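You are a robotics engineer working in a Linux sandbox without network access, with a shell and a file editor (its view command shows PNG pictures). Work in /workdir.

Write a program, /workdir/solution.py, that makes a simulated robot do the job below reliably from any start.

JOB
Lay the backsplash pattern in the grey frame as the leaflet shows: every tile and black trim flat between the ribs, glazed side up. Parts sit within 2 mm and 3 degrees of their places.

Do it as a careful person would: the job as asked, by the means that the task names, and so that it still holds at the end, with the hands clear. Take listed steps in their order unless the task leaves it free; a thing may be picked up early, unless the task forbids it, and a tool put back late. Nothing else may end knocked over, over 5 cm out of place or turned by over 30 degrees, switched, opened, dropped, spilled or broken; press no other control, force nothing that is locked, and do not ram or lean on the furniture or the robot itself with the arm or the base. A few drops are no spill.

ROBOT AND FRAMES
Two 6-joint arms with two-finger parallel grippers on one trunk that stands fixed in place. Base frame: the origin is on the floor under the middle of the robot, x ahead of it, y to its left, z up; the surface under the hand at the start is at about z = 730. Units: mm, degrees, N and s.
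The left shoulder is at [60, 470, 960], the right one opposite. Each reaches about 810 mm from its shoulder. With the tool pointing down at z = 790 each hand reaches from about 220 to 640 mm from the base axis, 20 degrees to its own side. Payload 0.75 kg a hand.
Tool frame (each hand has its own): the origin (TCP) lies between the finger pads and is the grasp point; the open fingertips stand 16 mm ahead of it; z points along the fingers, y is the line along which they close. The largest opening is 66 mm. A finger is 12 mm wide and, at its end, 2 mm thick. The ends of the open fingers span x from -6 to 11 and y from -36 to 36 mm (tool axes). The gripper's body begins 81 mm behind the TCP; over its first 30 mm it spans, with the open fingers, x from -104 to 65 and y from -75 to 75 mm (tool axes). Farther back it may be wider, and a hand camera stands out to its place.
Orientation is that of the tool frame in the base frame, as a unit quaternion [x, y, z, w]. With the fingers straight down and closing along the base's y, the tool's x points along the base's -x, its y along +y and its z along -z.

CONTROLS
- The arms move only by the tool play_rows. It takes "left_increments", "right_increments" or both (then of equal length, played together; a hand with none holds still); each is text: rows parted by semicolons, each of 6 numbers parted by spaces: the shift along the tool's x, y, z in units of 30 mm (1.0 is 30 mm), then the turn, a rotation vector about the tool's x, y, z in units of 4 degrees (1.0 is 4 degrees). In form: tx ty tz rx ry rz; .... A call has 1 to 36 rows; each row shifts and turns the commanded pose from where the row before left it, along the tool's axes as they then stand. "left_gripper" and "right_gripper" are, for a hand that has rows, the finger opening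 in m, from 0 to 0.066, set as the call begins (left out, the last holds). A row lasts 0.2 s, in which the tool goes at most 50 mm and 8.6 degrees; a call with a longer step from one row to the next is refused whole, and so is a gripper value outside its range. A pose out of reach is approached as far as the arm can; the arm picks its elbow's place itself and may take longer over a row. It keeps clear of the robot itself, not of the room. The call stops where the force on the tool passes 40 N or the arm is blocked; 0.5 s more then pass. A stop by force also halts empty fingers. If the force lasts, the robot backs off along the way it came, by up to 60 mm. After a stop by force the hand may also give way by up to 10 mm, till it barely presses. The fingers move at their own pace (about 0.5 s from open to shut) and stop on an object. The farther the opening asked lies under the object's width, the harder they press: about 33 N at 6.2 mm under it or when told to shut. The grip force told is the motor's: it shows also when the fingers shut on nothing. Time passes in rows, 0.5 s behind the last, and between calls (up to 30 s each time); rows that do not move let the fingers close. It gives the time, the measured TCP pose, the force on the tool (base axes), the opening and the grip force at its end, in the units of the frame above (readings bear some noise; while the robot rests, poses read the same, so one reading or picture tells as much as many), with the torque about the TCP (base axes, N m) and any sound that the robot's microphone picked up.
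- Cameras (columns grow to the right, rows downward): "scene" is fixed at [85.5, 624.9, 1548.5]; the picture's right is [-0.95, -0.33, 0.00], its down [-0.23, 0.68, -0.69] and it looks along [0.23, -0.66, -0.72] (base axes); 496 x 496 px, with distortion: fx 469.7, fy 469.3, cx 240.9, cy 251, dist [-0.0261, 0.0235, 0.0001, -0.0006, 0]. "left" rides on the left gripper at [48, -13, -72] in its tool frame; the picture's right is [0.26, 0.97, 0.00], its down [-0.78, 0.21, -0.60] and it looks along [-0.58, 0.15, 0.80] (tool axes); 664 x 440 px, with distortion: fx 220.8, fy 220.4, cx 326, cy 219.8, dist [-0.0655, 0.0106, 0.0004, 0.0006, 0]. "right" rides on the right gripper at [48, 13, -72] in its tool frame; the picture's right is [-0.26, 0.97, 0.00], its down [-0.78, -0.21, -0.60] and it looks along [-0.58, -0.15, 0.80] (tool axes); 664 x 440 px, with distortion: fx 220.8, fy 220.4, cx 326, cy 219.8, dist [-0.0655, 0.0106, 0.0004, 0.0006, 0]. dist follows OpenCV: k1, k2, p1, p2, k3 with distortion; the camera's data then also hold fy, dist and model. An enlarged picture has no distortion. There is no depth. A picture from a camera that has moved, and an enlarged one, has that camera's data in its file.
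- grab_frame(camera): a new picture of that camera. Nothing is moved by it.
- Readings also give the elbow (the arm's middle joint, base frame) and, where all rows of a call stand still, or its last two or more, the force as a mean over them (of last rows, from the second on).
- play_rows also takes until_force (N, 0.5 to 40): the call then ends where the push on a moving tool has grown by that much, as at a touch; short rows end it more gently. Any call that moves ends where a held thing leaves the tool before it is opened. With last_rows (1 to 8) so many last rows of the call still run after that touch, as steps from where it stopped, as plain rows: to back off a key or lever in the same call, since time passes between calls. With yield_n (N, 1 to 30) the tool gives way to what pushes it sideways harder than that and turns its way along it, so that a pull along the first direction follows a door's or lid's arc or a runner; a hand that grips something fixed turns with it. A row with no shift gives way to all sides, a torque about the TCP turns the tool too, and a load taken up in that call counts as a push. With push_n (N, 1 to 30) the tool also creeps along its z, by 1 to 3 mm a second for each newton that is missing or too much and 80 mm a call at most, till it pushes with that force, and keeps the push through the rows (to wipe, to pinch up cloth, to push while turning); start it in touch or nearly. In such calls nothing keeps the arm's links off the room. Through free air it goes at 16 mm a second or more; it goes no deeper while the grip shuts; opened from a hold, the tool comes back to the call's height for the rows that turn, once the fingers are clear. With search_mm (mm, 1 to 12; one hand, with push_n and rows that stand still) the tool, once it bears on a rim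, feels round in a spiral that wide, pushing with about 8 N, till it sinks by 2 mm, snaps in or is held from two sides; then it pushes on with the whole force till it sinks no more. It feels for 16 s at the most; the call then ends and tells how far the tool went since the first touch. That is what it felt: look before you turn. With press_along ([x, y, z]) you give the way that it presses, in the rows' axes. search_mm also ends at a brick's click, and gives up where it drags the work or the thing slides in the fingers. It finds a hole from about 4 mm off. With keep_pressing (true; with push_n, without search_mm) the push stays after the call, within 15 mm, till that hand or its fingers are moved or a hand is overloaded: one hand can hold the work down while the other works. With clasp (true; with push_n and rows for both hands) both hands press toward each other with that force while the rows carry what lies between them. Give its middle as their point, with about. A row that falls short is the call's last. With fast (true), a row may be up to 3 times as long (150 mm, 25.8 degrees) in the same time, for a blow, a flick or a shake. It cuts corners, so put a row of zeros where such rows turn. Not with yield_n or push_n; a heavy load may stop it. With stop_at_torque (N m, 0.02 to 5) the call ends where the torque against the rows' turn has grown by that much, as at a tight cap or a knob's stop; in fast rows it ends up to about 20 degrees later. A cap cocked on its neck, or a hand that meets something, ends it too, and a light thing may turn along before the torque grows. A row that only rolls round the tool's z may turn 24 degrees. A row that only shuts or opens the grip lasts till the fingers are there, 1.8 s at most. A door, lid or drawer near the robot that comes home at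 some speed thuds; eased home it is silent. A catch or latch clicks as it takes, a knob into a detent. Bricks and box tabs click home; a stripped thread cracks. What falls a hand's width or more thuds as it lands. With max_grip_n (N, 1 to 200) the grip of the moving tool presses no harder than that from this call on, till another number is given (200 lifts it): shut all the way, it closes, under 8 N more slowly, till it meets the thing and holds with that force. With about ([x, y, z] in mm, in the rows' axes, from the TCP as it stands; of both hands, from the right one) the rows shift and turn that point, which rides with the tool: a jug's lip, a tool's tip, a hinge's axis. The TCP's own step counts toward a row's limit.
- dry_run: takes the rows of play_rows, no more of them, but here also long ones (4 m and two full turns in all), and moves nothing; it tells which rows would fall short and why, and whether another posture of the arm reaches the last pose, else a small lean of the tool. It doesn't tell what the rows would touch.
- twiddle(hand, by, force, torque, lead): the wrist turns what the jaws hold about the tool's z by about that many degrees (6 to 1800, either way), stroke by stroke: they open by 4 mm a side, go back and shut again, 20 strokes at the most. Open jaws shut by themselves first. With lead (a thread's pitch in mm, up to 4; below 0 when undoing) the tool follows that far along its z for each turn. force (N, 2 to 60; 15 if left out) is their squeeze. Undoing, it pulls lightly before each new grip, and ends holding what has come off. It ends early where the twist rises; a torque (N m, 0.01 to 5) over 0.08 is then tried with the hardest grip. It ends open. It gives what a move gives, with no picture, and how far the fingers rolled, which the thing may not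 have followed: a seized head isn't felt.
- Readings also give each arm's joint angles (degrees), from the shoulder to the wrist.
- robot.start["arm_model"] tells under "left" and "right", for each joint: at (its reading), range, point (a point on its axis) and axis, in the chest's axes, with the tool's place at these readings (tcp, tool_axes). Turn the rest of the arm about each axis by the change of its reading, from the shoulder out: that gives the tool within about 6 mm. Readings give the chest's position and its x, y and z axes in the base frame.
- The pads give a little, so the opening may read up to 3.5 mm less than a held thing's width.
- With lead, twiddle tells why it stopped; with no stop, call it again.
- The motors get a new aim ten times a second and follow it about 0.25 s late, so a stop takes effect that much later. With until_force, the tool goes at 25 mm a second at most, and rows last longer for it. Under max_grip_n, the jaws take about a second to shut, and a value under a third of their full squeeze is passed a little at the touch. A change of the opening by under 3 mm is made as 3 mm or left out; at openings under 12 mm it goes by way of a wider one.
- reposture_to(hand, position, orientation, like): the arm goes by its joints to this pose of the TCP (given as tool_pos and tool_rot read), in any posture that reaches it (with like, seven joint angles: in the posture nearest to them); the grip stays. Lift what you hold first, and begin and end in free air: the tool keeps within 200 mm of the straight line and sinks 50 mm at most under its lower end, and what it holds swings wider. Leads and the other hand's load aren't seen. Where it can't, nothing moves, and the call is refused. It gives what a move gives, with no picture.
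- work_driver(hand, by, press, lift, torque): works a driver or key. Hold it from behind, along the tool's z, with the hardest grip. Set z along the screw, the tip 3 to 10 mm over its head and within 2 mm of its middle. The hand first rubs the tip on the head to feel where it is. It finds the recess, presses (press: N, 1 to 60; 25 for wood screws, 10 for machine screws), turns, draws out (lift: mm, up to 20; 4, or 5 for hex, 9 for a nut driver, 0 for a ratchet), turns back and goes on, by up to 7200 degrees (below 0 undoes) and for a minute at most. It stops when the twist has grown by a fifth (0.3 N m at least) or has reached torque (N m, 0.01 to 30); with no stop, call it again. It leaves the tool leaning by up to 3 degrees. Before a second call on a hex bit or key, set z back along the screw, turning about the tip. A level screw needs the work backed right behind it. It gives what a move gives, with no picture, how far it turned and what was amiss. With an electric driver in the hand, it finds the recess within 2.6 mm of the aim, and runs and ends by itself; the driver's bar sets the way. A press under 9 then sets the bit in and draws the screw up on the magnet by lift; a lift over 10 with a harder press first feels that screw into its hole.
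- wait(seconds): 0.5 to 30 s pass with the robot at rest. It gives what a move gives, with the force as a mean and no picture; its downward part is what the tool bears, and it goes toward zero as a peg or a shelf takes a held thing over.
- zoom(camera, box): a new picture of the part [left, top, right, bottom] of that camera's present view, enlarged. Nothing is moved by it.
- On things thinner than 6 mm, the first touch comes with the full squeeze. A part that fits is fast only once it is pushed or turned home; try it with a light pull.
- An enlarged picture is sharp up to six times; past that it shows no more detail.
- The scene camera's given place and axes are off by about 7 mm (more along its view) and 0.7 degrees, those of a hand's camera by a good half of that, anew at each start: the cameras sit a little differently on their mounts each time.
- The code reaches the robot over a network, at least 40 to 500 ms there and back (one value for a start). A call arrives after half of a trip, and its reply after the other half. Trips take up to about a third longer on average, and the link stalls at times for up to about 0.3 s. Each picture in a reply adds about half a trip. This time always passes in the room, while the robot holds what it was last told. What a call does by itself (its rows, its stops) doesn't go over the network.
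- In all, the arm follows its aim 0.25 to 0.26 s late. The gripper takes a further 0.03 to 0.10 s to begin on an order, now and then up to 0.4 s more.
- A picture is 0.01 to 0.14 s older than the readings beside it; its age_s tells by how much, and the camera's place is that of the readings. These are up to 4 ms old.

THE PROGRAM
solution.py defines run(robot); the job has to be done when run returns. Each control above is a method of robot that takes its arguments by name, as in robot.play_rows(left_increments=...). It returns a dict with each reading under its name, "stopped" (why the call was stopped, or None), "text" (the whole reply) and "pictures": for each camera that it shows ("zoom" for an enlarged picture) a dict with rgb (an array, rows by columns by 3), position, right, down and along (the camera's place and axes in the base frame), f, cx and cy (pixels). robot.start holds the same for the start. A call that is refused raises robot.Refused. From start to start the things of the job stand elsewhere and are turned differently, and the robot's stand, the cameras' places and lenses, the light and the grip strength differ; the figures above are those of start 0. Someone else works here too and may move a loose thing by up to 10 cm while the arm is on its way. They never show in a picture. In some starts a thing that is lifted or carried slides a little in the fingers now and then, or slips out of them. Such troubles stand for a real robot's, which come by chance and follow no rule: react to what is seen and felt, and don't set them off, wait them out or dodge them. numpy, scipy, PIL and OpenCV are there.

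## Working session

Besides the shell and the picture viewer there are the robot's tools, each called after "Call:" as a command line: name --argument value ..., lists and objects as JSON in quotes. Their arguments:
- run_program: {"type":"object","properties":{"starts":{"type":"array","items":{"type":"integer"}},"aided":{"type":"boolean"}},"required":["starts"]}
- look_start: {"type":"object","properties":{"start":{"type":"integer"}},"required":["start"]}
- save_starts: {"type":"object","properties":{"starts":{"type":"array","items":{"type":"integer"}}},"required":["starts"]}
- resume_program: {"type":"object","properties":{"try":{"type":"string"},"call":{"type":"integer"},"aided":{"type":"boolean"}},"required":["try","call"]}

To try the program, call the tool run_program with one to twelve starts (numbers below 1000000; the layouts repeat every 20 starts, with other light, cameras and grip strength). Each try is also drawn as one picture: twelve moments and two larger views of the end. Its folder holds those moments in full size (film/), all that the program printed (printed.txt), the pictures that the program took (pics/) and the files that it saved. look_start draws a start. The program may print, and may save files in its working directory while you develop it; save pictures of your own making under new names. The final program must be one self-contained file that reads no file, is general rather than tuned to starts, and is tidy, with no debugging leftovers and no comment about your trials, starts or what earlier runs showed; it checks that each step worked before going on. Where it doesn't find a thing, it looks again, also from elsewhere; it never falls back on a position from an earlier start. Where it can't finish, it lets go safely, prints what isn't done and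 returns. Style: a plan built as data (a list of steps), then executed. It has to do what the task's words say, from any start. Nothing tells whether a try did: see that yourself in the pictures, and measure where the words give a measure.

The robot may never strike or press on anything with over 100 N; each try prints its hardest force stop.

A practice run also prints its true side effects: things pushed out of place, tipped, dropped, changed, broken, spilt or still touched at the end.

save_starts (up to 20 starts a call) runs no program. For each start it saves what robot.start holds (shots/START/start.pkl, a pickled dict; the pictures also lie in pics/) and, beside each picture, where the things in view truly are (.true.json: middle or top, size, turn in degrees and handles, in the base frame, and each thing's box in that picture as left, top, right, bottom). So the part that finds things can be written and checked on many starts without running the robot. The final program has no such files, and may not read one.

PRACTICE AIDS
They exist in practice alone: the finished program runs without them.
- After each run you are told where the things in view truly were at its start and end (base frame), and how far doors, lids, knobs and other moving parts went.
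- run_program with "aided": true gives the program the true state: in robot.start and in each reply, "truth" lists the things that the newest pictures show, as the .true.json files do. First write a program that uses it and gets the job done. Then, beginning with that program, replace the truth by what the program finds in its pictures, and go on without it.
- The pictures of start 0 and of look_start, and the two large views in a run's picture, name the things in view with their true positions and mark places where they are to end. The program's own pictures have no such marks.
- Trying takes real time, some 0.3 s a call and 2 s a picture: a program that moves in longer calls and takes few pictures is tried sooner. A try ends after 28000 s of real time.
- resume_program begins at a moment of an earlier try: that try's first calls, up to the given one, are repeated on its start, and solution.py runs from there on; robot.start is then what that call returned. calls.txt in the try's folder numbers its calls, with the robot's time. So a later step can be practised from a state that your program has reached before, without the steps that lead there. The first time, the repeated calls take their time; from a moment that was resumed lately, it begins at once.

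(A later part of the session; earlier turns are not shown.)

```bash
cd /workdir/dev; cat src/60_cell.py; sed -n 170,240p src/50_plan.py
```

```text
# ---------------------------------------------------------------- looking

FLOOR_SPOTS = box_corners(np.arange(-1.5, 2) * GRID, np.arange(-2.5, 3) * GRID, (0,))
# The views for the calibration: the arm, the point of the frame, the distance and the hand's yaw. The first comes
# again at the end, which shows whether the frame has stayed where it was.
CALIBRATION_VIEWS = [(side, (x, y * sign, 0), distance, yaw * sign) for side, sign in SIDES.items()
                     for x, y, distance, yaw in ((-40, 40, 200, -10), (-20, 70, 170, -70), (-60, 20, 150, 10))]
CALIBRATION_VIEWS += CALIBRATION_VIEWS[:1]
# Where the cameras look for loose parts, from the frame's middle: first the likely spots, then the whole board.
LIKELY_SPOTS = [(-110, 340), (-60, 250), (30, 330), (-170, -40), (-110, -340), (-60, -230), (10, -360)]
BOARD_SPOTS = list(itertools.product((-180, -60, 60), range(-420, 421, 105)))
# How far a seated part's corners may seem to be from their places: along, across and in height. A close look tells
# the height well, and what lies flat on the floor there is within the play of the ribs.
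AT_A_GLANCE, SEATED_TILE, SEATED_TRIM = (PLAY + 0.9, PLAY + 0.9, 2.4), (4.0, 4.0, 2.4), (10.0, 4.0, 2.8)


def seat_tolerance(part):
    return SEATED_TRIM if part.is_trim else SEATED_TILE


class Failure(Exception):
    """A step that did not work."""


class Cell:
    """The robot, and what it knows about the frame and the parts."""

    def __init__(self, robot):
        self.robot = robot
        self.arms = {side: Arm(robot, side) for side in SIDES}
        self.calibration = Calibration(self.arms)
        self.parts = []
        self.board = None

    @property
    def frame(self):
        return self.calibration.frame

    @property
    def laid(self):
        return [part for part in self.parts if part.place]

    @property
    def missing(self):
        return Counter(place.kind for place in PLACES) - Counter(part.kind for part in self.parts)

    def others(self, part):
        return [other for other in self.parts if other is not part]

    def look(self, arm, tag=""):
        view = View(arm, self.robot.grab_frame(camera=arm.side)["pictures"][arm.side])
        snap(self, arm, tag)  # DEV
        return view

    def travel(self, arm, goal, **options):
        stopped = arm.travel(goal, **options)
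        if stopped:
            raise Failure(f"the {arm.side} arm stopped on its way: {stopped}")

    def use(self, side):
        """This arm, with the other one out of its way. If that one is stopped, it tries again from higher up."""
        for other in self.arms.values():
            spot = parking(other.side)
            if other.side != side and norm((other.pose - spot)[:3, 3]) > 30 and other.travel(spot):
                self.travel(other, spot)
        return self.arms[side]

    def look_at(self, target, distance, yaws=(0,), side=None, slant=0):
        """A picture of this point, by the given or else the nearer arm; None if neither can get a view of it."""
        for arm in sorted(self.arms.values(), key=lambda arm: (arm.side != side, norm(target - shoulder(arm.side)))):
            pose = viewpoint(arm, target, distance, yaws, slant)
            if pose is not None and not self.use(arm.side).travel(pose, opening=FULL_OPENING):
                return self.look(arm, "at")
        return None

    def see_frame(self, view, doubt=0.0):
        """The frame's pose in this picture, which also corrects the calibration. None if the frame is not where
        it is expected, or not within about doubt of there."""
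        if view is None:
            return None
        pose, prior = self.calibration.expect(view)
        fit = fit_frame(view, pose, prior + spread(doubt, doubt, 0, 0, 0, doubt / 5), self.parts)
        say("frame", view.arm.side, fit.agreeing, fit.visible, "moved", twist(inv(pose) @ fit.pose))  # DEV
        surprise = np.abs(twist(inv(pose) @ fit.pose)[[0, 1, 5]])
        excess = (surprise - 3 * np.sqrt(np.diag(prior)[[0, 1, 5]])).max()
        tolerated = np.inf if doubt else 0 if norm(pose[:3, 3]) > 330 else 10 if fit.support > 0.8 else 3
        if fit.support < 0.65 or fit.agreeing < 60 or excess > tolerated:
            return None
        if excess > 0:
            self.calibration.loosen(norm(surprise[:2]), surprise[2])
        self.calibration.update(view, fit)
        for part in self.laid:
            part.pose = self.frame @ part.seat
        return inv(view.from_base) @ fit.pose

    def find_frame(self):
        """Searches for the frame from high above, in case it has been moved."""
        for spot in ((-20, 0, 0), (-20, 90, 0), (-20, -90, 0), (-100, 0, 0)):
            if self.see_frame(self.look_at(apply(self.frame, spot), 300), doubt=50) is not None:
                return
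        raise Failure("the frame is not to be found")

    def measure(self, view, frame, part, doubt):
        """Corrects a part's pose by a picture, against the frame's pose in it if that is known. Returns the doubt
        that is left, or None if the picture does not show the part."""
        correction = np.eye(4) if frame is None else frame @ inv(self.frame)
        fit = view and locate(view, part, doubt, self.others(part), view.from_base @ correction)
        if fit is None:
            return None
        view_error = spread(0.4, 0.4, 0.3, 0.1, 0.1, 0.1) * (1 if frame is not None else 16)
        return inv(inv(doubt) + fit.information / 4) + view_error

    def inspect(self, part, doubt, side=None, slants=(15, 50)):
        """Measures a part from close by, from above and aslant. Returns the doubt that is left."""
        left = None
        for slant in slants:
            view = self.look_at(part.pose[:3, 3], 120 + 0.22 * part.size[0], part.view_yaws, side, slant)
            now = self.measure(view, self.see_frame(view), part, doubt if left is None else left)
            left = left if now is None else now
        if left is None:
            raise Failure("the part is not where it should be")
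        return left

    def confirm_seat(self, part, place, doubt, tolerance):
        """Whether the part, as measured, lies flat in its place. If so, it counts as laid."""
        seat = part.nearest_turn(self.frame @ place.pose)
        say("SEAT", place.name, np.abs(part.offsets_from(seat)).max(0), twist(inv(seat) @ part.pose), np.sqrt(np.diag(doubt)), truth(self, part, place.pose))  # DEV
        if part.fallen or np.any(np.abs(part.offsets_from(seat)) > tolerance):
            return False
        error = twist(inv(seat) @ part.pose)
        x, y, *_, yaw = error - doubt[:, 2:5] @ np.linalg.solve(doubt[2:5, 2:5], error[2:5])
        part.pose = seat @ motion(*np.clip((x, y), -PLAY, PLAY), rz=yaw)
        part.place, part.seat = place, inv(self.frame) @ part.pose
        return True

    def check_seat(self, part, place, view=None, side=None, along=0.0):
        """Looks whether a part lies flat in its place; if it does not, the part's pose is known afterwards.
        A tile may be cleared by a picture at hand, the more readily if it has been seen flat there before. The part
        may be off by about so much along its length."""
        doubt = spread(3 + along, 3, 2.5, 0.1, 0.9, 1.2) if part.is_trim else spread(2 + along, 2, 2, 3, 3, 2)
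        glance = spread(1.5, 1.5, 0.5, 0.5, 0.4, 2) if part.place else doubt
        part.place = None
        frame, expected = self.see_frame(view), part.pose
        left = None if frame is None else self.measure(view, frame, part, glance)
        if left is not None and max(left[0, 0], left[1, 1]) < 2.5 and self.confirm_seat(part, place, left, AT_A_GLANCE):
            return True
        part.pose = expected
        left = self.inspect(part, doubt, side)
        return self.confirm_seat(part, place, left, seat_tolerance(part))

    def is_filled(self, place):
        """Whether a part is laid in this place. One that has slipped out of the fingers straight into it counts."""
        for part in self.parts:
            if part.kind == place.kind and not part.place:
                if np.all(np.abs(part.offsets_from(self.frame @ place.pose)) <= seat_tolerance(part)):
                    with suppress(Failure):
                        self.check_seat(part, place)
        return any(part.place == place for part in self.parts)

    def calibrate_by(self, side, spot, distance, yaw):
        view = self.look_at(apply(self.frame, spot), distance, (yaw,), side)
        seen = self.see_frame(view) is not None
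        if seen and view.arm.grey is None:
            floor = view.project(apply(view.from_base @ self.frame, FLOOR_SPOTS))
            view.arm.grey = np.median(view.at(view.rgb, floor[~view.at(view.covered(), floor)]), 0)
        return seen

    def calibrate(self):
        """Finds the frame, and from its ribs how the arms and their cameras truly stand."""
        views = [View(arm, self.robot.start["pictures"][side]) for side, arm in self.arms.items()]
        for arm, at_start in zip(self.arms.values(), views):
            arm.reposture(parking(arm.side))
            fits = [locate_fingers(view, level) for view in (at_start, self.look(arm)) for level in (85, 125)]
            arm.mount_error = twist(camera_mount(arm.side) @ max(fits, key=lambda fit: fit.support).pose)
            say("fingers", arm.mount_error, [round(fit.support, 2) for fit in fits])  # DEV
        seen = inv(views[0].from_base) @ fit_frame(views[0], *self.calibration.expect(views[0]), []).pose
        self.calibration.frame_state[:2] = seen[:2, 3]
        self.calibration.doubt_all(20)
        for _ in range(4):
            if all(self.calibrate_by(*view) for view in CALIBRATION_VIEWS):
                return self.locate_board(views[0])
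            self.calibration.doubt_all(20)
            self.find_frame()
        raise Failure("the views of the frame do not agree")

    def locate_board(self, first_view):
        """The board lies round the spot where the frame stood in the first picture; it may have been moved since."""
        fits = [fit_frame(first_view, first_view.from_base @ self.frame, spread(shift, shift, 2, 1, 1, shift / 6), [])
                for shift in (8, 50)]
        stood = inv(first_view.from_base) @ max(fits, key=lambda fit: fit.support).pose
        self.board = motion(*stood[:2, 3], FLOOR_Z)
        say("board", self.board[:2, 3], "frame", self.frame[:2, 3], [round(fit.support, 2) for fit in fits])  # DEV

    def discover(self, view, stray):
        """Takes note of those missing parts that lie in this picture: the ones that stand on the bare board or, after
        a close look, strays in any position."""
        for fallen, shape, colour in itertools.product(range(1 + stray), SIZES, GLAZES):
            blank = Part(colour, shape, None, fallen, stray)
            wanted = blank.kind in self.missing and (blank.is_trim or not fallen)
            for part in guesses(view, blank, self.frame, self.board, self.parts) if wanted else ():
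                if part.kind not in self.missing:
                    break
                doubt = bed(part, self.frame, self.parts)
                fit = locate(view, part, doubt, self.parts, view.from_base)
                on_bare_board = part.pose[2, 3] < BOARD_Z + part.size[2] + 3 and tilt(part.pose) < 3
                if fit and (stray or on_bare_board) and is_new(view, part, fit, self.frame, self.parts):
                    with suppress(Failure):
                        if stray:
                            self.inspect(part, doubt)
                        say("   found", part.colour, part.shape, part.fallen, twist(part.pose))  # DEV
                        self.parts.append(part)

    def survey(self, lost=None):
        """Looks over the board until every part is accounted for, first of all where this one was lost."""
        spots = [apply(self.frame, (*spot, 0)) for spot in LIKELY_SPOTS + BOARD_SPOTS]
        looks = []
        if lost:
            near = np.array([*lost.pose[:2, 3], FLOOR_Z])
            spots.sort(key=lambda spot: norm(spot - near))
            looks = [(near, distance, lost.view_yaws, None, slant) for distance, slant in ((240, 0), (300, 20))]
        for number, look in enumerate(looks + [(spot, 330, yaws) for yaws in ((0,), (90, -90)) for spot in spots]):
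            view = self.missing and self.look_at(*look)
            if view:
                self.discover(view, stray=bool(lost or self.laid) or number >= len(LIKELY_SPOTS))
        say("survey missing", dict(self.missing), len(self.parts))  # DEV

    def look_for(self, *parts):
        """Forgets where these parts were, and finds the frame and all that is missing anew."""
        self.parts = [part for part in self.parts if part not in parts]
        self.find_frame()
        self.survey(*parts[-1:])
        return not part.place and part.spans(apply(self.frame @ place.pose, spots)).any()

    def strain(self, arm, part, pose, grip, laying=False):
        """How awkward the grip is with the part at this pose; infinite if it is out of reach or not clear."""
        tool = pose @ grip.tool
        joints = arm.joints_for(tool)
        if not (within_limits(joints, 1) and arm.reaches(raised(tool, PICK_HOVER), 0.5)
                and clear_of_trunk(arm, tool, grip.opening)):
            return np.inf
        body = apply(tool, HAND_UNDERSIDE)
        tips = [both_fingers(FINGER_OUTSIDE, width) for width in (min(part.size[1], grip.opening), grip.opening)]
        if self.headroom(body) < 8 or self.headroom(apply(tool, np.vstack(tips))) < (-4 if laying else 1):
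            return np.inf
        fingers = apply(tool, np.vstack([both_fingers(FINGER_SHANK, part.size[1]), *([] if laying else tips)]))
        lowest = body[:, 2].min()
        for other in self.others(part):
            near = norm(other.pose[:2, 3] - tool[:2, 3]) < other.size[0] / 2 + 90
            low = lowest < other.pose[2, 3] + 25
            if near and other.contains(fingers, 1).any() or low and other.contains(body, 6).any():
                return np.inf
        _, lift, elbow, _, _, spin = joints
        return abs(spin) / 15 + max(0.0, 55 - elbow) + 2 * max(0.0, lift - 64)

    def takes(self, arm, part, pose, grips, turns=None):
        """The ways in which the arm can come down at the part if it lies at this pose, the cheapest first."""
        return cheapest(Step(grip.cost + RETRY_COST * self.failures[arm.side, grip]
                             + self.strain(arm, part, pose @ motion(rz=turn), grip), arm, part, grip, turn)
                        for grip in grips for turn in turns or part.turns)

    def fetches(self, arm, part):
        """The ways to take the part as it lies, each with the best depth and opening."""
        steps = self.takes(arm, part, part.pose, fetching_grips(part))
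        return cheapest({(step.grip.lean, step.grip.roll, step.grip.offset, part.fallen and step.turn): step
                         for step in steps[::-1]}.values())

    def entries(self, part, place):
        """The ways into a place, with their costs. A trim is laid sticking out over the rib at one end."""
        length, width, height = SIZES[place.shape]
        laid = [other for other in self.parts if other.place]
        if any(self.covers(other, place) for other in self.others(part)):
            return
        for turn, end, side in itertools.product(part.turns, (1, -1), (1, -1)):
            seat, toward = place.pose @ motion(rz=turn), np.array([end, side])

            def taken(xs, ys):
                spots = apply(self.frame @ seat, box_corners(xs, ys, (6 - height,)))
                return any(other.contains(spots).any() for other in laid)

            low_side, high_side = (taken((-length / 4, length / 4), (y * (width / 2 + 8),)) for y in (side, -side))
            high_end = taken((-end * (length / 2 + 8),), (0,))
            if not part.is_trim:
                slack = np.array([1.5 if high_end else 3.5, 3.0 - high_side])
                for roll in (10, 13, 17, 21)[high_side:]:
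                    yield (1.5 * (roll - 10) + 15 * high_end + 130 * low_side,
                           Entry(seat, toward, roll, np.degrees(3.8 / length), slack))
            elif seat[:2, 1] @ seat[:2, 3] * side < 0 and not high_end:
                for roll, out in itertools.product((12, 15, 18, 22), (18, 0.2 * length, 0.35 * length)):
                    yield (2 * (roll - 12) + 0.1 * out + 6 * (end < 0),
                           Entry(seat, toward, roll, np.degrees(RIB_HEIGHT / (length - out)), np.array([out, 4.0])))

    def ways_in(self, arm, part, place):
        """For each grip with which this arm can lay the part: the cost of the best entry, the grip and that entry."""
        entries = sorted(((cost + RETRY_COST * self.failures[arm.side, entry.direction], entry)
                          for cost, entry in self.entries(part, place)), key=first)
        ways = []
        for grip in laying_grips(part):
            best = (np.inf, grip, None)
            for cost, entry in entries:
                if cost < best[0]:
                    cost += self.strain(arm, part, self.frame @ entry.pose(part, (*entry.slack, 0)), grip, laying=True)
                    best = min(best, (cost, grip, entry), key=first)
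```

```bash
cd /workdir/dev; cat src/70_hand.py
```

```text
# ---------------------------------------------------------------- handling

class Hand:
    """An arm at work on one step toward filling a place."""

    def __init__(self, cell, step, place, failures):
        self.cell, self.step, self.part, self.place, self.failures = cell, step, step.part, place, failures
        self.arm = cell.use(step.arm.side)
        self.frame, self.origin, self.in_tool = cell.frame, None, None

    def work(self):
        part = self.part
        if not part.stray and (part.is_trim or self.step.action == "shove"):
            self.cell.inspect(part, spread(10, 8, 1, 0.1, 0.1, 3), self.arm.side, slants=(0,))
        part.pose = part.pose @ motion(rz=self.step.turn)
        part.fallen *= -1 if self.step.turn == 180 else 1
        getattr(self, self.step.action)()

    @property
    def holds(self):
        return abs(self.arm.opening - (self.part.size[1] - 1)) < 2.5 + abs(self.step.grip.roll) / 8

    def tool_for(self, pose):
        return pose @ inv(self.in_tool)

    def grasp(self, height=0.0):
        return self.part.pose @ motion(z=height) @ self.step.grip.tool

    def follow(self):
        if self.in_tool is not None:
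            self.part.pose = self.arm.pose @ self.in_tool

    def move(self, *waypoints, **options):
        stopped = self.arm.move(*waypoints, **options)
        self.follow()
        if stopped:
            raise Failure(f"the {self.arm.side} arm stopped: {stopped}")

    def carry(self, goal):
        """Carries the part just above all that lies on the board, and short of the leaflet."""
        tops = [apply(other.pose, other.corners())[:, 2].max() for other in self.cell.others(self.part)]
        load = np.vstack([apply(self.in_tool, self.part.corners()), HAND_UNDERSIDE])
        farthest = max(self.cell.board[0, 3], self.cell.frame[0, 3]) + BOARD_AHEAD
        try:
            self.cell.travel(self.arm, goal, height=max(tops) + CARRY_CLEARANCE, load=load, farthest=farthest)
        finally:
            self.follow()

    def fit(self, view, pose, doubt):
        """The pose in the camera of the part, which lies in the hand's shadow."""
        if self.part.colour == "white":
            view = view.brightened(apply(pose, self.part.grid(-8)))
        return fit_part(view, self.part, pose, doubt, self.cell.others(self.part))

    def approach(self):
        """Comes down toward the part, measuring it on the way. A trim is too narrow to show how far away it is, so
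        the frame beside it is measured too."""
        cell, part = self.cell, self.part
        cell.travel(self.arm, self.grasp(PICK_HOVER), opening=max(self.step.grip.opening, part.size[1] + 8))
        for height, shift in ((PICK_HOVER, 8), (12, 3)):
            if height < PICK_HOVER:
                self.move(self.grasp(height))
            view = cell.look(self.arm, "pick")
            if part.is_trim or part.stray:
                cell.see_frame(view)
            tip = 0.7 + part.stray
            doubt = spread(3, shift, 0.6, 0.1, 0.15, 2) if part.is_trim else spread(shift, shift, 3, tip, tip, 3)
            fit = self.fit(view, view.from_base @ part.pose, doubt)
            say("part", fit.agreeing, fit.visible, "moved", twist(inv(view.from_base @ part.pose) @ fit.pose), fit.information[0, 0].round())  # DEV
            if fit.support > 0.55 and fit.agreeing >= 20:
                part.pose = inv(view.from_base) @ fit.pose
            elif height == PICK_HOVER or fit.visible > 40:
                raise Failure("the part is no longer where it was seen")

    def come_down(self):
        self.part.stray = True
        self.arm.settle(self.grasp(), (2.5, 1.2, 2.0))
        say("grasp miss", twist(inv(self.grasp()) @ self.arm.pose))  # DEV
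        if not self.arm.is_at(self.grasp(), (5.0, 2.5, 4.0)):
            self.failures[self.arm.side, self.step.grip] += 1
            raise Failure("the fingers did not come down beside the part")

    def take_hold(self):
        """Notes how the part sits between the shut fingers, whose pads line it up."""
        held = inv(self.arm.pose) @ self.part.pose
        self.in_tool = motion(held[0, 3], 0, held[2, 3], ry=np.degrees(np.arctan2(-held[0, 2], -held[2, 2]))) @ DOWN

    def pick(self):
        arm = self.arm
        self.approach()
        self.come_down()
        arm.grip(0)
        if not self.holds:
            self.failures[arm.side, self.step.grip] += 1
            raise Failure("the fingers did not get hold of the part")
        self.take_hold()
        self.origin = arm.pose
        self.move(raised(arm.pose, 25))
        self.see_held(self.cell.look(arm, "lifted"), spread(2, 0.7, 1.2, 1, 1.2, 1))

    def see_held(self, view, doubt):
        """Corrects how the part sits between the fingers. A tile has slid farther than the doubt allows only if that
        fits the picture clearly better."""
        pose = view.from_tool @ self.in_tool
        fit = self.fit(view, pose, spread(1, 0.7, 0.3, 0.7, 0.7, 0.7) if self.part.is_trim else doubt)
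        if fit.support < 0.88 and not self.part.is_trim:
            slid = self.fit(view, pose, spread(2, 0.7, 4, 1, 4, 1))
            fit = slid if slid.agreeing > fit.agreeing + 0.12 * slid.visible else fit
        say("held", fit.agreeing, fit.visible, "moved", twist(inv(view.from_tool @ self.in_tool) @ fit.pose), self.arm.opening)  # DEV
        if fit.support > 0.5:
            self.in_tool = inv(view.from_tool) @ fit.pose
        self.follow()

    def look(self, tag="", at_part=True):
        """Measures the frame, and the held part in the same picture; false if the frame does not show in it."""
        if not self.holds:
            raise Failure("the part has left the fingers")
        view = self.cell.look(self.arm, tag)
        if at_part:
            self.see_held(view, spread(0.5, 0.4, 0.5, 0.4, 0.8, 0.4))
        frame = self.cell.see_frame(view)
        self.frame = self.cell.frame if frame is None else frame
        self.follow()
        return frame is not None

    def release(self):
        self.arm.grip(self.part.size[1] + (10 if self.part.is_trim else 8))
        self.in_tool = None
        self.arm.move(raised(self.arm.pose, 35), step=12, learn=0)

    def let_go(self):
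        """After a failure: puts back what is still held, and comes clear."""
        if self.in_tool is not None and self.holds:
            with suppress(Failure):
                self.carry(raised(self.origin, LAY_HOVER))
                self.move(self.origin, step=6, learn=0)
        if self.in_tool is None:
            self.arm.move(raised(self.arm.pose, 3), learn=0)
        self.release()

    def set_down(self, pose):
        """Lowers the held part until it stands at this pose, and lets go."""
        self.carry(raised(self.tool_for(pose), LAY_HOVER))
        self.look("rest")
        self.arm.settle(raised(self.tool_for(pose), 6), (3.0, 2.0, 1.5), tries=2)
        self.move(raised(self.tool_for(pose), -1.5), learn=0, step=3)
        self.release()
        self.part.pose = pose

    def put_down(self):
        self.pick()
        self.set_down(self.step.target)

    def clear_away(self):
        rest, hemmed_in = self.step.target
        self.pick()
        self.set_down(rest)
        self.cell.look_for(hemmed_in)

    def stand_up(self):
        """Holds a fallen trim out to the other hand, which takes it by its sides and puts it down upright."""
        cell, part, giver, (meeting, step) = self.cell, self.part, self.arm, self.step.target
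        taker = step.arm
        self.pick()
        self.carry(shifted(giver.pose, MEETING + (40, 130 * SIDES[giver.side], -25) - giver.pose[:3, 3]))
        self.carry(self.tool_for(meeting))
        self.look("meeting")
        upright = part.pose @ by_glaze(part.fallen) @ motion(rz=step.turn)
        cell.travel(taker, upright @ step.grip.tool @ motion(z=-45), opening=40)
        cell.see_frame(cell.look(taker, "taker"))
        taker.move(upright @ step.grip.tool, step=8)
        say("taker miss", twist(inv(upright @ step.grip.tool) @ taker.pose), taker.adrift); cell.look(taker, "taking")  # DEV
        taker.grip(0)
        say("taker", taker.opening, giver.opening)  # DEV
        if abs(taker.opening - step.part.size[1]) > 3:
            taker.back_off()
            cell.use(giver.side)
            raise Failure("the other hand did not get hold of the trim")
        self.arm, self.step, part.pose, part.fallen = taker, step, upright, 0
        self.take_hold()
        self.origin = self.tool_for(step.target)
        giver.back_off()
        cell.use(taker.side)
        self.look("taken")
        self.set_down(step.target)

    def shove(self):
        """Pushes the part along with the fingertips, and looks where it has got to."""
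        cell, arm, part, distance = self.cell, self.arm, self.part, self.step.target
        ahead = part.pose[:3, 0] * np.sign(distance)
        self.failures["shove"] += 1
        cell.travel(arm, self.grasp(PICK_HOVER), opening=self.step.grip.opening)
        cell.see_frame(cell.look(arm, "shove"))
        self.come_down()
        end = shifted(self.grasp(), ahead * (abs(distance) + RUN_UP))
        self.move(shifted(end, -ahead * min(abs(distance), 12)), step=5, learn=0)
        self.move(end, step=2, learn=0)
        say("shoved", twist(inv(end) @ arm.pose)[:3], arm.lead)  # DEV
        self.move(shifted(arm.pose, -4 * ahead), shifted(arm.pose, (0, 0, 35) - 8 * ahead), step=8, learn=0)
        part.pose = shifted(part.pose, ahead * abs(distance)) @ motion(rz=-self.step.turn)
        seat = part.nearest_turn(cell.frame @ self.place.pose)
        if norm((part.pose - seat)[:3, 3]) < 12:
            part.pose = seat
            cell.check_seat(part, self.place, side=arm.side, along=abs(distance) / 6)
        else:
            cell.inspect(part, spread(10, 10, 3, 0.1 if part.is_trim else 4, 2, 8), arm.side)

    def tool_at(self, gap):
        return self.tool_for(self.frame @ self.step.target.pose(self.part, gap))

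    def gap(self):
        """How far the part is from home in its corner of the ribs: along, across and above."""
        entry = self.step.target
        corner = entry.corner(self.part)
        edge = np.array([corner, corner * (-1, 1, 1)])
        gaps = (apply(inv(self.frame @ entry.seat) @ self.part.pose, edge) - edge) * (*-entry.toward, 1)
        if self.part.is_trim:
            return gaps.mean(0) - (0, 0, self.part.size[0] / 2 * np.radians(entry.pitch))
        return np.array([gaps[0, 0], gaps[:, 1].max(), gaps[:, 2].min()])

    def land(self):
        """Lowers the part beside its corner of the ribs."""
        slack = self.step.target.slack
        self.arm.settle(self.tool_at((*slack, 9)), (1.5, 2.0, 0.8), tries=3)
        self.follow()
        say("gap above", self.gap())  # DEV
        self.move(self.tool_at((*slack, 0.5)), step=4, learn=0)
        self.look("landed", at_part=not self.part.is_trim)
        say("gap landed", self.gap(), twist(inv(self.frame @ self.step.target.pose(self.part, (0, 0, 0))) @ self.part.pose)[3:], self.arm.lead)  # DEV

    def insert_tile(self):
        """Lands a tile and slides it home in small steps, barely touching. True once a picture shows it there."""
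        self.land()
        home, urge = np.array([0.5, 0.5, 2.2]), np.zeros(3)
        for _ in range(10):
            gap = self.gap()
            if gap[:2].min() < -3:
                return False
            if np.all(gap < home):
                self.look("seated")
                say("gap seated", self.gap())  # DEV
                if np.all(self.gap() < home + 0.3) and self.gap()[:2].min() > -3:
                    return True
                continue
            apart = gap > home
            aim = np.where(apart, np.maximum(gap - 3, -0.7) - urge, np.clip(gap, -1.3, 0) - 0.2)
            aim[2] = min(0.8 - urge[2], max(gap[2], -1) + 0.5)
            if gap[2] > 4 and urge[2] < 2:
                aim[:2] = np.clip(gap[:2], 1.2, self.step.target.slack)
            self.move(self.tool_at(aim), step=3, learn=0)
            stuck = apart & (self.gap() > gap - 0.4)
            urge = np.where(stuck, np.minimum(urge + 0.8, 3.2), urge * apart / 2)
            home += 0.15 * stuck
            say("gap", self.gap(), "aimed", aim, twist(inv(self.frame @ self.step.target.pose(self.part, gap)) @ self.part.pose)[3:], self.arm.lead)  # DEV
        return False

    def insert_trim(self):
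        """Lands a trim and draws it across, against the inner rib. True if it has sunk in there."""
        along = self.step.target.slack[0]
        self.move(self.tool_at((*self.step.target.slack, LAY_HOVER + 14)))
        self.land()
        for across, height in ((-3, -1), (-4.5, -2), (-6, -2)):
            self.move(self.tool_at((along, 2, height)), self.tool_at((along, across, height)), step=1.5, learn=0)
            say("gap across", self.gap(), twist(inv(self.frame @ self.step.target.seat) @ self.part.pose), self.arm.lead)  # DEV
            home = -2.5 < self.gap()[1] < 2.2 and self.gap()[2] < 2.2
            if home:
                break
        self.arm.relax()
        return home

    def lookout(self):
        """The tool's pose above the place. A trim is held farther in, where it stands out against the tiles."""
        along, across = self.step.target.slack
        if not self.part.is_trim:
            return self.tool_at((along, across, LAY_HOVER))
        poses = [self.tool_at((along, inward, LAY_HOVER + 18)) for inward in (-40, -25, 0)]
        usable = (pose for pose in poses if self.arm.reaches(pose, 1) and clear_of_trunk(self.arm, pose, 14))
        return next(usable, poses[-1])

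    def lay(self):
        """Puts the part into its place, lets go and looks how it lies."""
        cell, part, entry = self.cell, self.part, self.step.target
        self.pick()
        for attempt in range(2):
            if part.is_trim or not attempt:
                self.carry(self.lookout())
                if not self.look("hover"):
                    raise Failure("the frame is no longer where it was seen")
            if self.insert_trim() if part.is_trim else self.insert_tile():
                break
        self.release()
        self.failures[self.arm.side, entry.direction] += 1
        self.failures["shove"] = 0
        if part.is_trim:
            part.pose = cell.frame @ replace(entry, roll=0).pose(part, (entry.slack[0], 0, 0))
            cell.check_seat(part, self.place, side=self.arm.side, along=4)
        else:
            part.pose = cell.frame @ entry.seat
            cell.check_seat(part, self.place, cell.look(self.arm, "laid"), self.arm.side)
```

```bash
cd /workdir/dev; grep -n "found\|STEP\|drop\|Could\|survey" ../runs/042_start2074/dbg.txt | tail -50 | cut -c1-200; ls ../runs/042_start2074; cat ends.py q57.py
```

```text
46:      found yellow square 0 [ 416.   -364.26  754.21   -0.01    0.     86.91]
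48:      found white square 0 [ 575.09 -363.74  754.14   -0.02    0.01  177.17]
50:      found white square 0 [ 495.67 -364.05  754.15   -0.01    0.01  178.11]
52:      found black short trim 0 [ 497.21 -216.    761.82   -0.      0.03    0.28]
54:      found black short trim 0 [ 496.97 -169.81  761.82   -0.      0.03    0.22]
55:   survey missing {} 20
57:   STEP blue square tile at row 1, column 4 lay right 31/0/0/5.0 call 33 (array([-1, -1]), 21, 0, (3.5))
75:   STEP white square tile at row 1, column 5 lay right 27/0/0/5.0 call 55 (array([-1, -1]), 13, 0, (3.5))
95:   STEP blue square tile at row 1, column 3 put_down right 8/0/-12/8.0 call 81 
102:   STEP blue square tile at row 1, column 3 lay left 22/0/0/5.0 call 99 (array([-1,  1]), 13, 0, (3.5))
123:   STEP blue square tile at row 1, column 6 lay right 16/0/0/5.0 call 121 (array([-1, -1]), 13, 0, (3.5))
141:   STEP white square tile at row 1, column 2 put_down right 8/0/-12/8.0 call 144 
148:   STEP white square tile at row 1, column 2 lay left 22/0/0/5.0 call 160 (array([1, 1]), 13, 0, (3.5))
169:   STEP blue square tile at row 1, column 1 put_down right 8/0/-12/8.0 call 184 
176:   STEP blue square tile at row 1, column 1 lay left 22/0/0/5.0 call 201 (array([ 1, -1]), 10, -90, (3.5))
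219:   STEP green long tile at row 2, column 3 lay left 8/0/0/5.0 call 241 (array([1, 1]), 10, 0, (3.5))
242:   STEP white long tile at row 2, column 1 lay left 0/0/0/5.0 call 267 (array([ 1, -1]), 13, -90, (3.5))
262:   STEP yellow square tile at row 3, column 2 lay right 31/0/0/5.0 call 286 (array([-1,  1]), 21, 90, (3.5))
284:   STEP green long tile at row 3, column 1 lay left 0/0/0/5.0 call 314 (array([1, 1]), 13, 0, (3.5))
304:   STEP white long tile at row 4, column 2 lay left 0/0/0/5.0 call 336 (array([-1, -1]), 13, -90, (3.5))
323:   STEP white long tile at row 2, column 4 lay left 16/0/0/5.0 call 356 (array([-1, -1]), 21, -90, (3.5))
345:   STEP green long tile at row 3, column 4 put_down left 16/0/0/8.0 call 379 
352:   STEP green long tile at row 3, column 4 lay right 16/0/0/5.0 call 397 (array([ 1, -1]), 13, 0, (3.5))
373:   STEP yellow square tile at row 3, column 5 lay right 8/0/0/5.0 call 420 (array([ 1, -1]), 13, 0, (3.5))
393:   STEP green long tile at row 2, column 6 put_down left 8/0/-25/8.0 call 439 
398:green long tile at row 2, column 6: the left arm stopped on its way: INJECTED drop
405:      found green long 0 [428.87  19.31 775.4   -0.74  -0.54 111.04]
406:   survey missing {} 20
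407:   STEP green long tile at row 2, column 6 lay right 16/0/0/5.0 call 466 (array([ 1, -1]), 13, 0, (3.5))
420:      found green long 0 [428.86  19.3  775.55  -0.7   -0.54 111.09]
421:   survey missing {} 20
422:   STEP green long tile at row 2, column 6 lay right 22/0/0/5.0 call 494 (array([ 1, -1]), 13, 0, (3.5))
443:   STEP white long tile at row 4, column 5 lay left 16/0/0/5.0 call 515 (array([-1, -1]), 13, -90, (3.5))
462:   STEP far trim lay left 0/0/-30/6.5 call 538 (array([ 1, -1]), 18, -90, (111.64999999999999))
482:   STEP far trim shove left 20/12/-171.5/11.0 call 566 113.04835278831163
492:   STEP left trim put_down right 16/0/-25/11.0 call 578 
501:left trim: the right arm stopped on its way: INJECTED drop
514:      found black short trim 0 [446.91 -54.47 784.76   0.52  -0.01 179.63]
515:   survey missing {} 20
516:   STEP left trim lay left 27/0/-30/6.5 call 607 (array([ 1, -1]), 12, 0, (18.0))
534:   STEP left trim shove left 20/0/-106.5/11.0 call 632 19.359762122976747
544:   STEP right trim lay right 0/0/0/6.5 call 642 (array([1, 1]), 12, 0, (66.14999999999999))
553:right trim: the right arm stopped on its way: INJECTED drop
758:   survey missing {('black', 'short trim'): 1} 19
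952:   survey missing {('black', 'short trim'): 1} 19
1081:      found black short trim 0 [511.36 210.4  770.6    0.01   1.84  -0.8 ]
1082:   survey missing {} 20
1083:   STEP right trim put_down left 16/-20/0/6.5 call 1274 
1295:   survey missing {('black', 'short trim'): 1} 19
1296:Could not lay the right trim no part for the right trim is within reach
calls.txt
cp_0.pkl
cp_1.pkl
cp_10.pkl
cp_11.pkl
cp_12.pkl
cp_13.pkl
cp_14.pkl
cp_2.pkl
cp_3.pkl
cp_4.pkl
cp_5.pkl
cp_6.pkl
cp_7.pkl
cp_8.pkl
cp_9.pkl
dbg.txt
film
film.png
log.pkl
pics
printed.txt
solution.py
# montage of the end states (film's last frame, enlarged) of a run
import sys,glob,cv2,numpy as np
ims=[]
for d in sorted(glob.glob(f'/workdir/runs/{sys.argv[1]}_start*')):
    if len(sys.argv)>2 and d.split('start')[1] not in sys.argv[2:]: continue
    f=sorted(glob.glob(d+'/film/*.png'))[-1];im=cv2.imread(f)[100:300,190:410]
    im=cv2.resize(im,None,fx=1.8,fy=1.8,interpolation=cv2.INTER_CUBIC);cv2.putText(im,d.split('start')[1],(5,20),0,0.7,(0,255,255),2);ims.append(im)
while len(ims)%4: ims.append(ims[0]*0)
cv2.imwrite('/workdir/v/a.png',np.vstack([np.hstack(ims[i:i+4]) for i in range(0,len(ims),4)]))
from core import *
ims=[]
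for a in sys.argv[1:]:
    n,s,c=map(int,a.split(':'));r=Run(n,s);nt=[x for x in r.notes if x['n']>=c][0];print(a,nt['n'],nt['tag']);v=r.view(nt);ims.append(bgr(v)[20:-60,20:-20])
save(ims,2)
```

```bash
cd /workdir/dev; python3 ends.py 042 2074 2084; sed -n 544,600p ../runs/042_start2074/dbg.txt | cut -c1-180; sed -n 1070,1110p ../runs/042_start2074/dbg.txt | cut -c1-180; cat dbg.py; cat e30.py
```

```text
   STEP right trim lay right 0/0/0/6.5 call 642 (array([1, 1]), 12, 0, (66.14999999999999))
   frame right 1150 1195 moved [-0.9  -0.67  0.07 -0.3   0.12  0.02]
   locate short trim [((3.0), 152, 152, 0)] [-0.86 -1.4  -2.54  0.    0.   -0.42]
   frame right 145 149 moved [ 0.5  -0.06  0.14  0.14  0.08 -0.17]
   part 122 122 moved [ 1.03 -1.12  0.1  -0.    0.02 -0.09] 18.0
   frame right 99 99 moved [ 0.63  0.08  0.42  0.12  0.02 -0.07]
   part 118 118 moved [ 0.95  0.04  0.24 -0.    0.04  0.05] 17.0
   grasp miss [ 0.76 -0.22  1.19  0.07  0.07 -0.26]
   held 72 72 moved [ 0.31 -0.06  0.04  0.   -0.21 -0.09] 13.2
right trim: the right arm stopped on its way: INJECTED drop
   frame left 1392 1427 moved [ 0.36 -0.63 -0.2  -0.03  0.05 -0.  ]
   locate short trim [((1.34), 69, 127, 0)] [-0.32 -0.48  2.88  0.   -0.43  0.34]
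   locate short trim [((0.98), 100, 102, 1), ((0.04), 4, 104, -1)] [-7.53  0.99 -0.03 -0.    0.   -0.18]
   locate short trim [((1.06), 34, 121, 0)] [-0.76  0.85  2.82  0.    0.   -0.51]
   locate short trim [((0.86), 124, 144, 1), ((0.91), 128, 140, -1)] [-0.41 -0.72  0.24 -0.   -0.01 -2.05]
   locate short trim [((1.13), 43, 152, 0)] [-0.12  3.21  0.75  0.    0.5   2.83]
   locate short trim [((0.97), 147, 152, 1), ((0.91), 138, 152, -1)] [ 1.18  0.66 -0.03 -0.    0.01  0.42]
   frame right 1141 1190 moved [ 0.12  0.08  0.42 -0.21  0.05 -0.11]
   locate short trim [((0.78), 118, 152, 1), ((0.01), 2, 152, -1)] [-2.64  0.01 -0.09  0.   -0.02 -0.08]
   frame right 988 1182 moved [ 1.04 -2.52  0.41 -0.18  0.03 -0.24]
   locate short trim [((0.88), 134, 152, 1), ((0.49), 74, 152, -1)] [ 5.65  5.41  0.29  0.    0.02 -0.08]
   locate short trim [((0.41), 55, 134, 1), ((0.85), 117, 138, -1)] [ 2.9  -4.48  0.01 -0.    0.    0.1 ]
   locate short trim [((1.14), 48, 152, 0)] [18.97 -0.51  2.51  0.    0.16  0.18]
   locate short trim [((0.9), 137, 152, 1), ((0.97), 148, 152, -1)] [ 0.14 -1.49  0.21 -0.   -0.04 -0.08]
   frame right 1135 1184 moved [-0.22 -0.06 -0.21 -0.21  0.03 -0.08]
   locate short trim [((0.81), 122, 152, 1), ((0.46), 70, 152, -1)] [-1.13  3.15 -0.08  0.   -0.02 -0.09]
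   frame right 977 1172 moved [ 1.38 -2.4   0.45 -0.16 -0.04 -0.23]
   locate short trim [((0.92), 140, 152, 1), ((0.49), 74, 152, -1)] [-1.99  8.28  0.29  0.01  0.02 -0.03]
   locate short trim [((0.28), 3, 45, 0)] [-1.29  2.22 -0.01  0.   -0.   -0.18]
   locate short trim [((1.66), 41, 111, 0)] [-0.02  2.29 -0.19  0.    0.02  0.68]
   locate short trim [((0.97), 147, 152, 1), ((0.93), 141, 152, -1)] [ 4.26  0.72  0.02 -0.   -0.    0.38]
   frame right 1137 1185 moved [ 0.12 -0.02  0.29 -0.18 -0.01 -0.07]
   locate short trim [((0.87), 128, 152, 1), ((0.34), 52, 152, -1)] [-2.81 -0.16 -0.09  0.   -0.02 -0.17]
   frame right 958 1166 moved [ 1.47 -2.64  0.07 -0.15 -0.03 -0.27]
   locate short trim [((0.91), 138, 152, 1), ((0.5), 76, 152, -1)] [ 5.05  4.45  0.4   0.    0.03 -0.15]
   locate short trim [((1.47), 53, 127, 0)] [ 0.08  1.85 -0.08 -0.   -0.03 -0.34]
   locate short trim [((1.62), 35, 137, 0)] [ 0.02  1.42 -0.09 -0.    0.06  2.23]
   locate short trim [((0.86), 120, 139, 1), ((0.99), 135, 136, -1)] [ 3.11 -5.75  0.15 -0.   -0.04  0.77]
   frame right 1138 1186 moved [-0.13 -0.15 -0.04 -0.19  0.01 -0.06]
   locate short trim [((0.83), 126, 152, 1), ((0.26), 40, 152, -1)] [-1.6   4.16 -0.07  0.   -0.02 -0.33]
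   frame right 976 1172 moved [ 1.87 -2.37  0.47 -0.13 -0.04 -0.3 ]
   locate short trim [((0.91), 139, 152, 1), ((0.41), 62, 152, -1)] [-1.75  9.48  0.35  0.    0.01 -0.27]
   locate short trim [((0.97), 28, 144, 0)] [-3.84 -9.94  2.99 -0.    0.63 -7.48]
   locate short trim [((0.89), 135, 152, 1), ((0.98), 149, 152, -1)] [-0.16 -1.59  0.16 -0.   -0.03  0.3 ]
   frame right 1136 1186 moved [-0.2  -0.16  0.14 -0.17  0.01 -0.02]
   locate short trim [((0.84), 124, 152, 1), ((0.2), 30, 152, -1)] [-1.51  3.14 -0.08  0.   -0.02 -0.12]
   frame right 982 1181 moved [ 1.89 -2.33  0.35 -0.14 -0.02 -0.29]
   locate short trim [((0.9), 137, 152, 1), ((0.49), 75, 152, -1)] [-1.33  8.01  0.32  0.    0.01 -0.11]
   locate short trim [((0.9), 97, 108, 1), ((0.97), 103, 106, -1)] [17.86 -0.02 -0.    0.    0.    0.72]
   locate short trim [((0.57), 33, 114, 1), ((0.5), 13, 112, -1)] [-1.37  7.94  0.04  0.   -0.01  8.53]
   locate short trim [((1.72), 44, 113, 0)] [-0.04  3.53 -0.31  0.   -0.05 -1.37]
   locate short trim [((0.94), 143, 152, 1), ((0.97), 147, 152, -1)] [ 3.3  -1.03  0.14  0.   -0.05 -0.81]
   frame right 1137 1185 moved [ 0.3   0.02  0.17 -0.12  0.   -0.05]
   locate short trim [((0.83), 122, 152, 1), ((0.39), 60, 152, -1)] [-1.82  3.02 -0.08  0.   -0.02 -0.13]
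   frame right 975 1179 moved [ 2.48 -3.05  0.28 -0.13 -0.02 -0.33]
   locate short trim [((0.9), 137, 152, 1), ((0.49), 74, 152, -1)] [-1.14  7.4   0.34  0.    0.02 -0.09]
   locate short trim [((0.69), 45, 65, 1), ((0.29), 24, 84, -1)] [27.72  5.91  1.33  0.   -3.39  6.76]
   locate short trim [((2.45), 76, 91, 0)] [10.05 -0.66 -1.68 -0.   -1.15  0.16]
   locate short trim [((0.02), 2, 100, 1), ((0.91), 73, 80, -1)] [ 3.54 -6.53  0.08 -0.   -0.   -1.2 ]
   frame right 1149 1197 moved [ 0.1   0.1  -0.03  0.01 -0.01 -0.  ]
   locate short trim [((0.89), 131, 152, 1), ((0.06), 9, 152, -1)] [-3.58  6.03 -0.05  0.   -0.01 -0.51]
   frame right 1011 1197 moved [ 2.67 -3.08 -0.02 -0.13 -0.15 -0.42]
   locate short trim [((0.91), 139, 152, 1), ((0.49), 74, 152, -1)] [-2.63  9.64  0.29  0.   -0.   -0.46]
   locate short trim [((2.86), 124, 136, 0)] [ -0.04   4.85 -10.6    0.     1.88   0.12]
   frame left 952 976 moved [-0.69  0.39 -0.3   0.19 -0.11 -0.08]
   locate short trim [((2.55), 62, 88, 0)] [ 0.01  0.71 -1.38 -0.   -0.05 -0.04]
   frame left 870 931 moved [ 0.22  1.62  0.43  0.25 -0.07  0.03]
   locate short trim [((1.54), 16, 86, 0)] [ 0.26 -3.45 -8.82 -0.   -2.55  1.06]
      found black short trim 0 [511.36 210.4  770.6    0.01   1.84  -0.8 ]
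   survey missing {} 20
   STEP right trim put_down left 16/-20/0/6.5 call 1274 
   frame left 486 490 moved [ 1.06 -0.05 -0.47  0.11 -0.25  0.21]
   part 57 60 moved [-0.31 -7.79 -0.01 -0.    0.    0.24] 5.0
   frame left 418 423 moved [ 0.64 -0.37 -0.24  0.07 -0.23  0.19]
   part 55 57 moved [-2.88 -1.28 -0.22 -0.    0.02  0.21] 5.0
   grasp miss [ 3.55 -3.23  5.61 -0.14  0.4   0.76]
right trim: the fingers did not come down beside the part
   frame left 1387 1418 moved [-0.45 -0.81 -0.64 -0.02  0.04 -0.06]
   locate short trim [((2.83), 72, 87, 0)] [-5.73 -1.   -2.44 -0.    0.06 -0.1 ]
   locate short trim [((2.83), 72, 87, 0)] [-5.93 -1.09 -2.44 -0.    0.08 -0.03]
   locate short trim [((0.64), 92, 144, 1), ((0.92), 125, 136, -1)] [ 1.95  0.86  0.02  0.   -0.01  5.81]
   locate short trim [((2.6), 62, 86, 0)] [ 0.   -4.12 -3.32  0.    0.01 -0.02]
   locate short trim [((2.6), 62, 86, 0)] [-0.01 -3.91 -3.15  0.    0.01 -0.03]
   locate short trim [((0.0), 0, 0, 1), ((0.0), 0, 0, -1)] [ 0. -0.  0.  0. -0.  0.]
   locate short trim [((2.79), 94, 117, 0)] [-19.34  -1.32   3.86   0.    -3.88  -0.2 ]
   locate short trim [((2.24), 77, 100, 0)] [ 0.09 -4.09 -2.23 -0.    0.23 -1.11]
   locate short trim [((0.1), 0, 0, 1), ((0.84), 11, 16, -1)] [ 1.22 -5.55 -0.07  0.    0.   -0.62]
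   locate short trim [((0.54), 27, 50, 1), ((0.75), 36, 48, -1)] [-82.69 -15.26   0.13  -0.     0.01   5.3 ]
   locate short trim [((1.68), 49, 82, 0)] [-0.04  0.49  2.53  0.   -0.35  0.25]
   locate short trim [((0.68), 85, 125, 1), ((0.89), 113, 127, -1)] [-4.3  -5.92  0.03 -0.   -0.01  0.48]
   locate short trim [((2.55), 40, 47, 0)] [ 5.38 -0.09  0.06 -0.   -0.01  0.33]
   locate short trim [((2.73), 42, 54, 0)] [-0.   -3.23 -1.97  0.   -0.1   0.36]
   locate short trim [((2.82), 43, 45, 0)] [-0.01  3.35 -2.17  0.   -0.05  0.16]
   locate short trim [((2.71), 51, 65, 0)] [-0.01 -3.64 -2.45  0.   -0.04  0.15]
   locate short trim [((2.71), 51, 65, 0)] [-0.01 -3.82 -2.57  0.    0.04 -0.14]
   locate short trim [((0.76), 50, 66, 1), ((0.22), 14, 65, -1)] [32.52  7.66  1.33  0.   -1.58  6.3 ]
   locate short trim [((1.97), 35, 53, 0)] [-0.72  0.75 -4.67 -0.    1.93 -0.43]
   locate short trim [((0.19), 24, 127, 1), ((0.75), 98, 131, -1)] [ 4.07 -3.7   0.   -0.   -0.01 -0.06]

# ---- development harness (not part of the final program)
import pickle as _pk, time as _tm, traceback as _tb, copy as _cp
np.set_printoptions(precision=2,suppress=True,linewidth=200)
import builtins as _b, re as _re
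_F=[]
def print(*a):
    if not _F: _F.append(open('dbg.txt','w',buffering=1))
    _F[0].write(_re.sub(r'np.float\d+','',' '.join(map(str,a)))+'\n')
class Logged:
    drop=None
    def __init__(s,robot,n0=0):
        s._r=robot;s.start=robot.start;s.Refused=robot.Refused;s.log=[('start',{},s._strip(robot.start),0)];s.n=n0;s.last=robot.start
    def _strip(s,r):
        r=dict(r)
        if r.get('pictures'): r['pictures']={k:{a:b for a,b in p.items() if a!='rgb'} for k,p in r['pictures'].items()}
        return r
    def __getattr__(s,name):
        if name.startswith('_'): raise AttributeError(name)
        def f(**kw):
            if name=='play_rows' and s.drop:
                (side,frac,op),s.drop=s.drop,None;key=side+'_increments';rows=kw[key].split(';');k=int(frac*(len(rows)-2))+1
                if len(rows)>2:
                    r=f(**{**kw,key:';'.join(rows[:k])})
                    if r['stopped']: return r
                    r=dict(f(**{key:';'.join(rows[k:k+2]),side+'_gripper':min(op,66)/1000}));r['stopped']='INJECTED drop';return r
            t=_tm.time();s.n+=1;r=getattr(s._r,name)(**kw);s.log.append((name,dict(kw),s._strip(r),_tm.time()-t))
            if 'left_tool_pos' in r: s.last=r
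            if r.get('stopped'): print('   [stopped]',r['stopped'])
            return r
        return f
    def __reduce__(s): return (dict,())
NOTES=[]
def note(robot,tag,**kw): NOTES.append(dict(n=robot.n,tag=tag,**_cp.deepcopy(kw)))
main=run
def run(robot):
    r=Logged(robot);t=_tm.time()
    try: main(r)
    except Exception: print(_tb.format_exc())
    _b.print('calls',r.n,'s',round(_tm.time()-t));print('calls',r.n,'real s',round(_tm.time()-t),'robot s',r.last['time_s'])
    _pk.dump((r.log,NOTES),open('log.pkl','wb'))
def say(*a): print('  ',*a)
def snap(cell,arm,tag):
    note(cell.robot,tag,side=arm.side,off=arm.offsets,me=arm.mount_error,grey=arm.grey,frame=cell.frame,cov=cell.calibration.covariance,
         parts=[(p.colour,p.shape,p.pose,p.place and p.place.name,p.seat,p.fallen,p.stray) for p in cell.parts])
def truth(cell,part,cellpose):
    t=next((l[2]['truth'] for l in cell.robot.log[::-1] if l[2].get('truth')),None)
    if not t or part.is_trim: return ''
    f=[x for l in cell.robot.log for x in l[2].get('truth') or [] if 'frame' in x['name']][-1]
    F=motion(*f['centre'][:2],754,rz=wrap(f['yaw']+90,180));C=F@cellpose
    c=[x for x in t if 'tile' in x['name']]
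    if not c: return 'no truth'
    x=min(c,key=lambda x:norm(np.subtract(x['centre'][:2],C[:2,3])))
    return f"TRUE {apply(inv(C),x['centre'])+(0,0,6)} yaw {wrap(x['yaw']-heading(C),90):.0f} tilt {x['tilt']} frame {f['centre'][:2]} {f['yaw']}"
def checkpoint(cell,name):
    _pk.dump(dict(n=cell.robot.n,arms={h:{k:v for k,v in a.__dict__.items() if k!='robot'} for h,a in cell.arms.items()},fs=cell.calibration.frame_state,cov=cell.calibration.covariance,
      parts=[(p.colour,p.shape,p.pose,p.place and p.place.name,p.seat,p.fallen,p.stray) for p in cell.parts]),open(f'cp_{name}.pkl','wb'));print('checkpoint',name,'call',cell.robot.n)
def restore(robot,path):
    d=_pk.load(open(path,'rb'));robot.start=_pk.load(open('/workdir/shots/0/start.pkl','rb'));c=Cell(robot);pl={p.name:p for p in itertools.chain(*LEAFLET)}
    for h,a in d['arms'].items(): c.arms[h].__dict__.update(a)
    c.calibration.frame_state=d['fs'];c.calibration.covariance=d['cov'];c.parts=[Part(a,b,p,*r,place=pl.get(n),seat=s) for a,b,p,n,s,*r in d['parts']];c.board=motion(*c.frame[:3,3])
    for a in c.arms.values():
        a.adrift=True
    return c
def restore_note(robot,folder,n):
    """state as at the picture of call n of that try (resume from that call)"""
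    log,notes=_pk.load(open(f'/workdir/runs/{folder}/log.pkl','rb'));robot.n=n;at=[l[2] for l in log[:n+1+len(log)-1-notes[-1]['n'] if 0 else n+1] if 'left_tool_pos' in l[2]][-1]
    robot.start=dict(_pk.load(open('/workdir/shots/0/start.pkl','rb')),**{k:v for k,v in at.items() if k!='pictures'});c=Cell(robot);pl={p.name:p for p in PLACES};robot.last=robot.start
    for h,a in c.arms.items():
        nt=[x for x in notes if x['side']==h and x['n']<=n][-1];a.offsets=nt['off'].copy();a.mount_error=nt['me'].copy();a.grey=nt['grey'];a.adrift=True
    nt=[x for x in notes if x['n']<=n][-1];c.calibration.frame_state=np.r_[nt['frame'][:3,3],heading(nt['frame'])];c.calibration.covariance=nt['cov']
    nt2=[x for x in notes if x['n']>n][0]
    c.parts=[Part(a,b,p,*r,place=pl.get(m),seat=s) for a,b,p,m,s,*r in nt2['parts']];c.board=motion(*c.frame[:3,3])
    return c
def where(arm,tag): print('      ',tag,'tip',apply(arm.pose,TIP),'tilt %.1f'%tilt(arm.pose),'lead',arm.lead,'F',arm.robot.last[arm.side+'_ft_force'],arm.opening)
def scene_zoom(robot,p,half=24):
    c=_pk.load(open('/workdir/shots/3/start.pkl','rb'))['pictures']['scene'];d=np.asarray(p)-c['position'];x,y,z=(d@np.array(c[k]) for k in('right','down','along'))
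    u,v=x/z*c['f']+c['cx'],y/z*c['f']+c['cy'];robot.zoom(camera='scene',box=[int(u-half),int(v-half),int(u+half),int(v+half)])

_carry=Hand.carry;DROPPED=set();RNG=[];P_TILE,P_TRIM=0.1,0.75
def carry(self,goal):
    if not RNG: RNG.append(np.random.default_rng(int(self.cell.robot.start['pictures']['left']['rgb'].sum())))
    if self.place.name not in DROPPED and RNG[0].random()<(P_TRIM if self.part.is_trim else P_TILE):
        DROPPED.add(self.place.name);self.cell.robot.drop=(self.arm.side,RNG[0].random(),self.part.size[1]+14)
    _carry(self,goal)
Hand.carry=carry
def main(robot):
    cell=Cell(robot);bad=0
    for number,(name,action,arguments) in enumerate(PLAN):
        try:
            action(cell,*arguments);checkpoint(cell,number)
        except (Failure,robot.Refused) as f:
            print('Could not',name,f);bad+=1
            break
        except StopIteration: break
    for arm in cell.arms.values(): arm.travel(parking(arm.side))
```

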